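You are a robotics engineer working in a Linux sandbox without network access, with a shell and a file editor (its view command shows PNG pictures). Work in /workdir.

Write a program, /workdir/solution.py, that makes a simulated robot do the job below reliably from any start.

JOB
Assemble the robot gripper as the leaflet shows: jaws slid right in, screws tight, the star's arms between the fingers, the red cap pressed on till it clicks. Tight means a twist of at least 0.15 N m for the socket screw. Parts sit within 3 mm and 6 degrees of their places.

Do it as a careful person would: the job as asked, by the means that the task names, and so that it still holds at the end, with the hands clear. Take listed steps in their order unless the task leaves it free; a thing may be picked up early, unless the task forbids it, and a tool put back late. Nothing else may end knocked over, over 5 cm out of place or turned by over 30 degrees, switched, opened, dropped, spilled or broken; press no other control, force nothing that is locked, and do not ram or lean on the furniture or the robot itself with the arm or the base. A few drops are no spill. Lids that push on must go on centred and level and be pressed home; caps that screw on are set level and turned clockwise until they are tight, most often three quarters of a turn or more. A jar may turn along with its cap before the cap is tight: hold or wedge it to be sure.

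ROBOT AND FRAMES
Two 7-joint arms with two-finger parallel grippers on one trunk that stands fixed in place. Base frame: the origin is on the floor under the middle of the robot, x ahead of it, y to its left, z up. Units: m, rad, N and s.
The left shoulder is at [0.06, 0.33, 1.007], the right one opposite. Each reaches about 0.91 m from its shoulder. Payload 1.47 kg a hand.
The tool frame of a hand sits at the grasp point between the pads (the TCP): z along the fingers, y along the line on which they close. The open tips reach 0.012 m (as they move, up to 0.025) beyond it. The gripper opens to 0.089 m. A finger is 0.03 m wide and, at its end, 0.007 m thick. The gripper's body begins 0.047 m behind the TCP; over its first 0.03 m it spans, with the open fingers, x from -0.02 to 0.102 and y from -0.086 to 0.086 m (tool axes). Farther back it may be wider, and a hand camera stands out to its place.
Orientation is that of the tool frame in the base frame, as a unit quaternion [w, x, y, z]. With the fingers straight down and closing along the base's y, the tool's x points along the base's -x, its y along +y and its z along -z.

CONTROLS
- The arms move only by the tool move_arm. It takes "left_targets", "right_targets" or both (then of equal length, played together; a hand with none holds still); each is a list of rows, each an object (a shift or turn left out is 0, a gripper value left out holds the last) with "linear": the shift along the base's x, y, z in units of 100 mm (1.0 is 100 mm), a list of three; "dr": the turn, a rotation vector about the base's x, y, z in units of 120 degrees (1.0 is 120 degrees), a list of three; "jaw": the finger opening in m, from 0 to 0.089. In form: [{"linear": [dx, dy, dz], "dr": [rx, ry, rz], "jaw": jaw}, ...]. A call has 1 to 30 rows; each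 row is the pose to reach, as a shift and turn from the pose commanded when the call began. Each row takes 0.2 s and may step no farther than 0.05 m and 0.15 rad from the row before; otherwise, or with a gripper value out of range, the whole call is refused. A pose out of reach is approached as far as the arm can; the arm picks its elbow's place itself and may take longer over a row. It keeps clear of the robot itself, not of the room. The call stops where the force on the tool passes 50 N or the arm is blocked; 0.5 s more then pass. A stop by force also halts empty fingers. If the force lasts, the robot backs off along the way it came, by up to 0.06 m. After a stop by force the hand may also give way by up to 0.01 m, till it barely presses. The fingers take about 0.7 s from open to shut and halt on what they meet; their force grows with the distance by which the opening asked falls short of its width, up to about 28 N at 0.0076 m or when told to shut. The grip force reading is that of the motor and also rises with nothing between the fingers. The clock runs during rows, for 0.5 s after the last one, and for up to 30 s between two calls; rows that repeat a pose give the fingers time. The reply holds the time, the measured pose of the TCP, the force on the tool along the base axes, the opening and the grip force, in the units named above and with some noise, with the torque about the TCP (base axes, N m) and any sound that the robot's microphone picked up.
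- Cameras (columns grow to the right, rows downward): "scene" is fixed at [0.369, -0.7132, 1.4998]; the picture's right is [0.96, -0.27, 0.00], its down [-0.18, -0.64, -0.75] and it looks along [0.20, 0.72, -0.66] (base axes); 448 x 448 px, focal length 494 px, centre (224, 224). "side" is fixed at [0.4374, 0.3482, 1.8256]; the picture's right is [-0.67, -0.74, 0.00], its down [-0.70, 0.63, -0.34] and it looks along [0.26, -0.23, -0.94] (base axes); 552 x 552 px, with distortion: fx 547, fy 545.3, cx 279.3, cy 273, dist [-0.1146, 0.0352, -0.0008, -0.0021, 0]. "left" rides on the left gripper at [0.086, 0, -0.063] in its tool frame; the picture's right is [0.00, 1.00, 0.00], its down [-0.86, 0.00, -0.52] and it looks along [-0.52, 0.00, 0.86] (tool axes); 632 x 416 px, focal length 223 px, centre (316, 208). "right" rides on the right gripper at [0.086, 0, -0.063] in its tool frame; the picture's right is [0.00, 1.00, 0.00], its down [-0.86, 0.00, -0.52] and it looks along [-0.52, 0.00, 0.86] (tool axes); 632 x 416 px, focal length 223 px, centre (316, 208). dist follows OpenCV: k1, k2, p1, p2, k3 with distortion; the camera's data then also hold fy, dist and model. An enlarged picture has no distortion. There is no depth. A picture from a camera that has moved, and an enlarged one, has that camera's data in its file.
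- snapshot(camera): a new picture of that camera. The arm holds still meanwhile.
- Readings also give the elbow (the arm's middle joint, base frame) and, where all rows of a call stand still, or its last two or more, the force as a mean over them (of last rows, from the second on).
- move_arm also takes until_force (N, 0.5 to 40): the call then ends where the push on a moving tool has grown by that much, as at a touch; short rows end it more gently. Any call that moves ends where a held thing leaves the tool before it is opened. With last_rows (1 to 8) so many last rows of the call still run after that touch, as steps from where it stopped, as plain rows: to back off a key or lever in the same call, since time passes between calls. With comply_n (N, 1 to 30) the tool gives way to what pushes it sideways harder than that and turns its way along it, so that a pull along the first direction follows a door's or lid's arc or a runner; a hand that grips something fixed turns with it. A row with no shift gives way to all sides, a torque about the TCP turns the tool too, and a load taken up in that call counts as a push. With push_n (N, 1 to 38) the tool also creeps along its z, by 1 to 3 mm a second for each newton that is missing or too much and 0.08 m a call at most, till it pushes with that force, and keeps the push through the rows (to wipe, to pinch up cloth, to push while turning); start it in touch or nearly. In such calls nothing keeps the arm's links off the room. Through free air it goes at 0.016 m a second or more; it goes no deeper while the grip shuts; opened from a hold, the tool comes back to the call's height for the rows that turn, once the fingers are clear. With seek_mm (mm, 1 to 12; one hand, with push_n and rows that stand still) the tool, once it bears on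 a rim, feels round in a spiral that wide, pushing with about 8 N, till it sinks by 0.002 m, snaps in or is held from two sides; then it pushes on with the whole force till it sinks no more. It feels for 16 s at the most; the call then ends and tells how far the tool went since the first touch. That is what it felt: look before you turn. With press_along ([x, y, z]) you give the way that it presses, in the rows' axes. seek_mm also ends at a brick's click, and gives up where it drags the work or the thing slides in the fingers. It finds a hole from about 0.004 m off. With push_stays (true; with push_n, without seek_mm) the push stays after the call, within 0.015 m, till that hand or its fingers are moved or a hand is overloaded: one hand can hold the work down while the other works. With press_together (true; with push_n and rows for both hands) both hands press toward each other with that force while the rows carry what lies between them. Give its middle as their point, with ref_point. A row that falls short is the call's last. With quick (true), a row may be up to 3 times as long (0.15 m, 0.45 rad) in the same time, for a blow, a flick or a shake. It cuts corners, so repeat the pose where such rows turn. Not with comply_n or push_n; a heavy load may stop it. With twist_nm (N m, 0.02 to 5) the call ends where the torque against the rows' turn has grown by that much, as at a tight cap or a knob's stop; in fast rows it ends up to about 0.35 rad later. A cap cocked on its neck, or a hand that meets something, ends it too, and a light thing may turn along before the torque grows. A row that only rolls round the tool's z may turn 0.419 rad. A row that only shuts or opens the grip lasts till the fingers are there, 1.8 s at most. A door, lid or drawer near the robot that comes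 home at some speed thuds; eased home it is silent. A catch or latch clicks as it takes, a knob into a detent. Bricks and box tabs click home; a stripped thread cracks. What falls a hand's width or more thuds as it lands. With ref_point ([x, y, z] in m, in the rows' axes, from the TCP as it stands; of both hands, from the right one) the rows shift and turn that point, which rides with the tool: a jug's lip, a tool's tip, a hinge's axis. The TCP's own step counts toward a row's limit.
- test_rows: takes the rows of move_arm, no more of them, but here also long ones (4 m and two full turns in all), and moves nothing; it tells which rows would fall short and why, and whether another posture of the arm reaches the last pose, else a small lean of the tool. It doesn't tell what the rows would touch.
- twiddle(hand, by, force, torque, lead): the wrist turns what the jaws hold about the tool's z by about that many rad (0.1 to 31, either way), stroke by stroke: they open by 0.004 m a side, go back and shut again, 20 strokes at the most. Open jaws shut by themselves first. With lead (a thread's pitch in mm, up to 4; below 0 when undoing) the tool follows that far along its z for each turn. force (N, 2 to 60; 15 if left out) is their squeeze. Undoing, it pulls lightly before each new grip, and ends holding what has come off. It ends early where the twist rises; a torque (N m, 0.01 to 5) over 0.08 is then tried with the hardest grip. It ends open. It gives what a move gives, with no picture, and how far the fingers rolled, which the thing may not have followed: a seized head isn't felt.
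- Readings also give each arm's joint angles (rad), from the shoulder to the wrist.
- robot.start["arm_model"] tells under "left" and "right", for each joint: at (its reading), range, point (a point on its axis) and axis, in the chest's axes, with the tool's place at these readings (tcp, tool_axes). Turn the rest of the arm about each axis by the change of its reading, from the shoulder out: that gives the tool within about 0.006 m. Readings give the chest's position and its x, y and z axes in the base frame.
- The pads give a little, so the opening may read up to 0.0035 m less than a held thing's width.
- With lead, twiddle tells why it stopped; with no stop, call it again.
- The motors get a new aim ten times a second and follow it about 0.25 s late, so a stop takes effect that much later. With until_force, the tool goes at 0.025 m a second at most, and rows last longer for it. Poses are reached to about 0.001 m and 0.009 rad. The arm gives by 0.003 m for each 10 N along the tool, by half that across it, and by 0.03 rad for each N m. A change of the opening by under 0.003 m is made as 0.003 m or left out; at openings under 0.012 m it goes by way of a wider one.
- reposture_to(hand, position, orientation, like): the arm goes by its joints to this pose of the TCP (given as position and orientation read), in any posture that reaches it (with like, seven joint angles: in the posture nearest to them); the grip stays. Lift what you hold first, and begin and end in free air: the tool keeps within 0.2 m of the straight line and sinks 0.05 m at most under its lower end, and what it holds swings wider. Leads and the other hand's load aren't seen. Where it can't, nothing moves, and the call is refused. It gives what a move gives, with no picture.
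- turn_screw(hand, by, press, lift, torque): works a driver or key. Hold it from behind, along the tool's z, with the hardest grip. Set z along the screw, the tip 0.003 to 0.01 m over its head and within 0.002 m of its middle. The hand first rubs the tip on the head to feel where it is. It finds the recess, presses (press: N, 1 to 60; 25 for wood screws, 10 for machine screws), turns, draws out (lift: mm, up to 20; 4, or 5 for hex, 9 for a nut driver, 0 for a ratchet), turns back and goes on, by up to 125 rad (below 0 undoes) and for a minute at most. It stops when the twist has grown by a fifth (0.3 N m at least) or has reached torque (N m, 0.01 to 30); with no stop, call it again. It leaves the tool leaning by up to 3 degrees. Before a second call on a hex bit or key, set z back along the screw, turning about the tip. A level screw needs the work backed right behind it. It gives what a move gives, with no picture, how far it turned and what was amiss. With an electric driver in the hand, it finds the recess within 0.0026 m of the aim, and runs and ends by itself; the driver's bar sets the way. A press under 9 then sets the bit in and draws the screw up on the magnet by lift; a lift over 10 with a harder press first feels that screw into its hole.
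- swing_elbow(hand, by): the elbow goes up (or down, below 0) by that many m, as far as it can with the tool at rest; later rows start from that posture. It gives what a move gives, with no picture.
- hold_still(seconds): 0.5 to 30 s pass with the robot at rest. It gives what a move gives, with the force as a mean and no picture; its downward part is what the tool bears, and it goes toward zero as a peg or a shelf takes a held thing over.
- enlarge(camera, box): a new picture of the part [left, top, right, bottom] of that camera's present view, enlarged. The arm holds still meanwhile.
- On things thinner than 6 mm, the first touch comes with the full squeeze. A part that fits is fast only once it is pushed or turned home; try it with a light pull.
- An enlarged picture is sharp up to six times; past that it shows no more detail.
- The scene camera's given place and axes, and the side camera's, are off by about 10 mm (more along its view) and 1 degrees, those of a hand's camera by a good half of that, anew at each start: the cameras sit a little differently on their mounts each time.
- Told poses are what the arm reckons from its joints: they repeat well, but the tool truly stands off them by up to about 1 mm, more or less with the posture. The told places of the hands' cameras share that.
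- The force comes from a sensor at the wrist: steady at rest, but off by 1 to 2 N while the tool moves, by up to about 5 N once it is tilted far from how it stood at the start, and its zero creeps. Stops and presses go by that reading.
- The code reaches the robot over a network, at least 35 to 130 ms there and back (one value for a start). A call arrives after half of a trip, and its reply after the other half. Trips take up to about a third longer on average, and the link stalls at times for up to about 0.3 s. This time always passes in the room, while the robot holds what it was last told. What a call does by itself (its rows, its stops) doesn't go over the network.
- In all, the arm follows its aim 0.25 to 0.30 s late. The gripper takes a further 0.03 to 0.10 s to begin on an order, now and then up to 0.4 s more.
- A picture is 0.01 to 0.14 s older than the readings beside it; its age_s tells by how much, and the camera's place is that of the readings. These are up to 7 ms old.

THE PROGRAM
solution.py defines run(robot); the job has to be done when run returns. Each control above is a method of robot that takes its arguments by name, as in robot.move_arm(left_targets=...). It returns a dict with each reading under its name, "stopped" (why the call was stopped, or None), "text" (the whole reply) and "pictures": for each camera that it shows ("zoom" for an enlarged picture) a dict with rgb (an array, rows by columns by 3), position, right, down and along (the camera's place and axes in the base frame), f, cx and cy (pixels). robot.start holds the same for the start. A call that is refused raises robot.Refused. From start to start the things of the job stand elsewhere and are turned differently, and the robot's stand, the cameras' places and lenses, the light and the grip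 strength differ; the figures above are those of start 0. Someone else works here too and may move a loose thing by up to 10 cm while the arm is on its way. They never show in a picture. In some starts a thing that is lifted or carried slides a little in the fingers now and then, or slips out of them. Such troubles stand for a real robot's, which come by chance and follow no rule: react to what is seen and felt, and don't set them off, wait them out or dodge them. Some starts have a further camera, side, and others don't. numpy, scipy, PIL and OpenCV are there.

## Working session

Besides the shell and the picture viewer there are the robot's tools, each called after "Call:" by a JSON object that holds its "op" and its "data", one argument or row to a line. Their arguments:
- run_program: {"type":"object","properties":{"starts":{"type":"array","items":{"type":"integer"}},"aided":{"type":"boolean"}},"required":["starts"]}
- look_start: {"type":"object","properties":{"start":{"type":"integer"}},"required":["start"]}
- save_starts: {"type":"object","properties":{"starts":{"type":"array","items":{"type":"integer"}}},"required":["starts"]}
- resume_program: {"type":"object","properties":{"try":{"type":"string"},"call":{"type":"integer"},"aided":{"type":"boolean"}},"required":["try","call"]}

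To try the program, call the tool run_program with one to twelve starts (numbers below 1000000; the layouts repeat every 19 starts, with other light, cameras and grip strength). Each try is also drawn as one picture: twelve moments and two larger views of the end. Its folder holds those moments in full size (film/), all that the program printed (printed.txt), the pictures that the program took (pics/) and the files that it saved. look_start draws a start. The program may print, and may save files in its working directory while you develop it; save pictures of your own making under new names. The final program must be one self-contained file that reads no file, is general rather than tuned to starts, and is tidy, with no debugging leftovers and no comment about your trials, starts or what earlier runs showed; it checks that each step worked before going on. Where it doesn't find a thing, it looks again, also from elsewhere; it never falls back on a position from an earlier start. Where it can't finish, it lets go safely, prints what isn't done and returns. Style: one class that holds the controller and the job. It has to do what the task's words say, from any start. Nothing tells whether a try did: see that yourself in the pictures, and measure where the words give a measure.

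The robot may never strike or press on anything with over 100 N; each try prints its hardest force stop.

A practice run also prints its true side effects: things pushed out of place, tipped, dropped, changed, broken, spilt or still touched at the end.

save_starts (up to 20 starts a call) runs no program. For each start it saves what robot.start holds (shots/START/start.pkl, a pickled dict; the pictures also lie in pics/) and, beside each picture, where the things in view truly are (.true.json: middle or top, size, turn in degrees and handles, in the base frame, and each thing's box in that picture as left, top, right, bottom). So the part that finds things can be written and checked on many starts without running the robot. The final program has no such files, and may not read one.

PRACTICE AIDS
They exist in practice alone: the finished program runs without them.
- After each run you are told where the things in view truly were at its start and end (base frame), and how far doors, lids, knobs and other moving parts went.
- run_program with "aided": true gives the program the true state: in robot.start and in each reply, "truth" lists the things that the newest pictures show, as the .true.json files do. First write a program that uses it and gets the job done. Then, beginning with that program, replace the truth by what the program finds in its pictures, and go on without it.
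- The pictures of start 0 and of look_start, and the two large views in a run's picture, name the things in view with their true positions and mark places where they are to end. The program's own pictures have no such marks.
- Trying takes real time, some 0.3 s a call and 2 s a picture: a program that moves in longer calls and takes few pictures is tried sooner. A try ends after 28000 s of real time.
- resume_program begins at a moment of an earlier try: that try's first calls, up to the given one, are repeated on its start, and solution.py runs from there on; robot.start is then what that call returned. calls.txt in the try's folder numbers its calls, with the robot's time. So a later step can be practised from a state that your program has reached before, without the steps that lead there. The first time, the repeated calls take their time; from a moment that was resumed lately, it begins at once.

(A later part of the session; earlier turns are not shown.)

View /workdir/v/m.png

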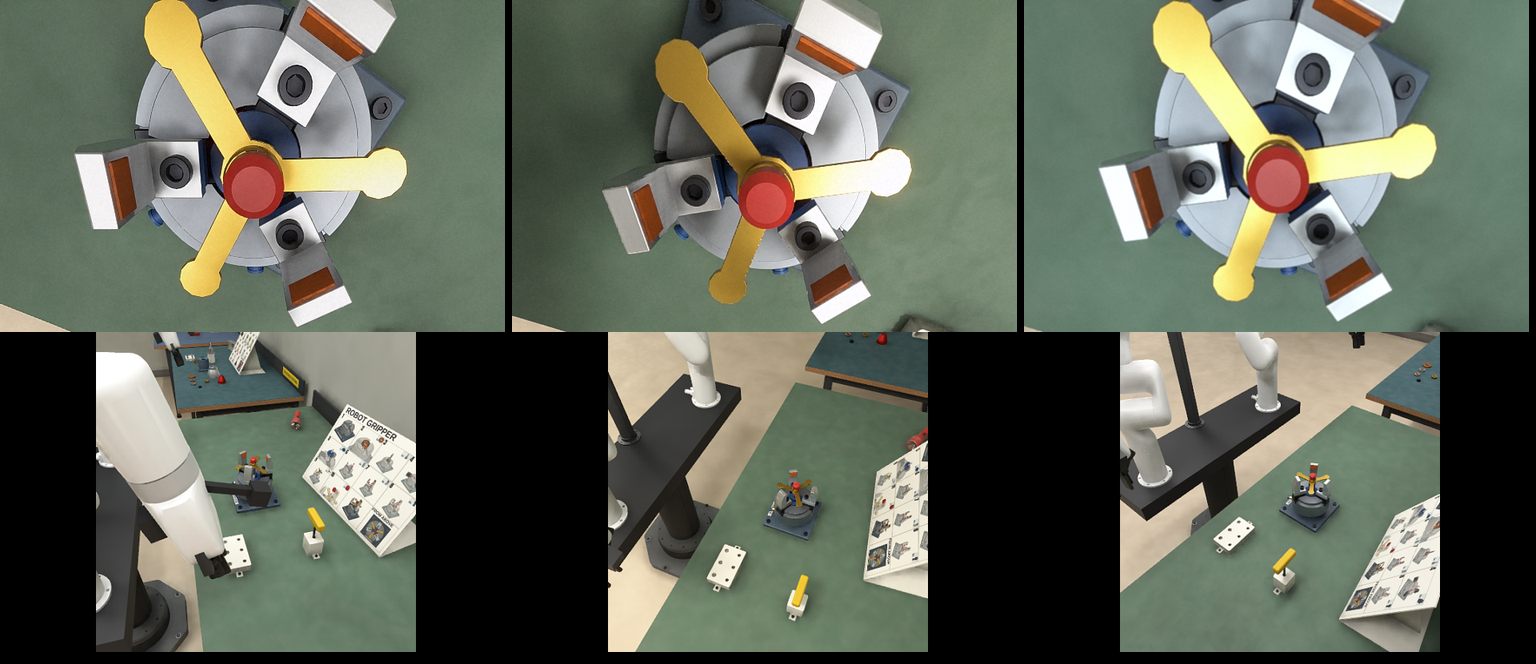

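View /workdir/v/m2.png

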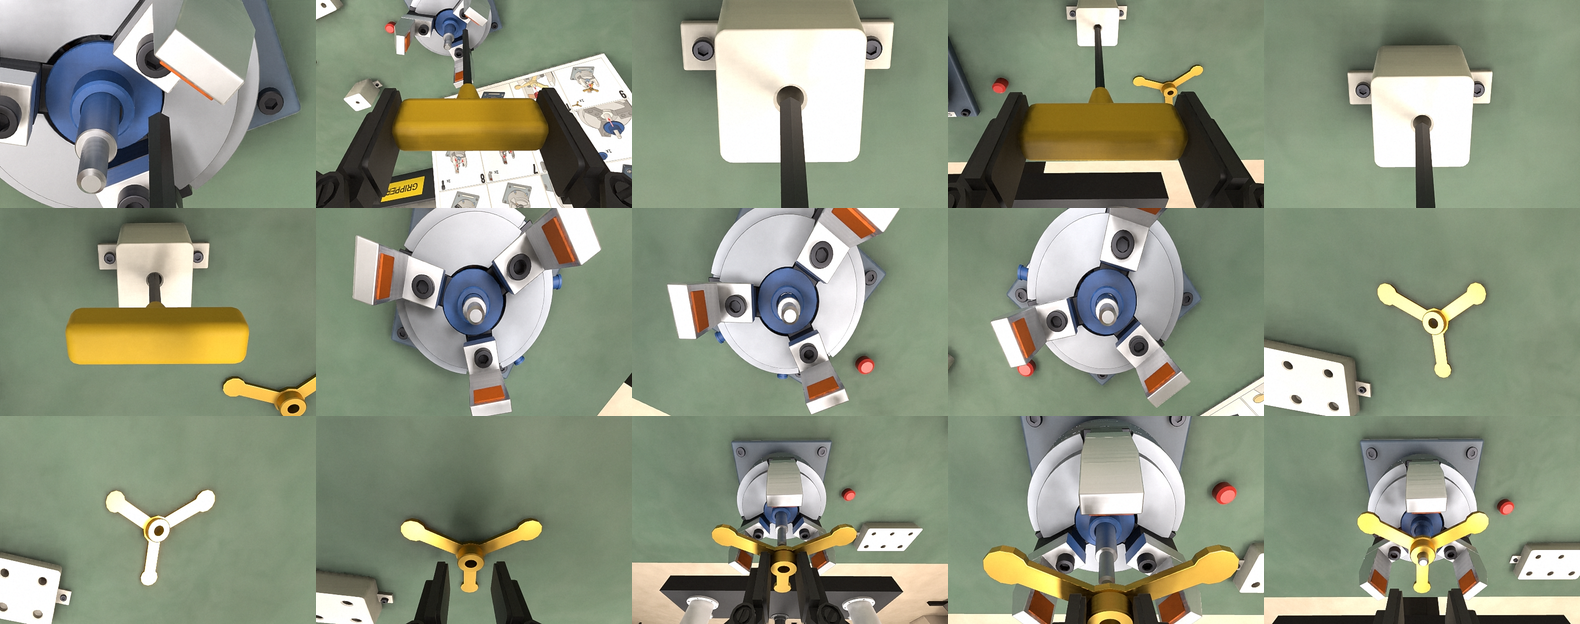

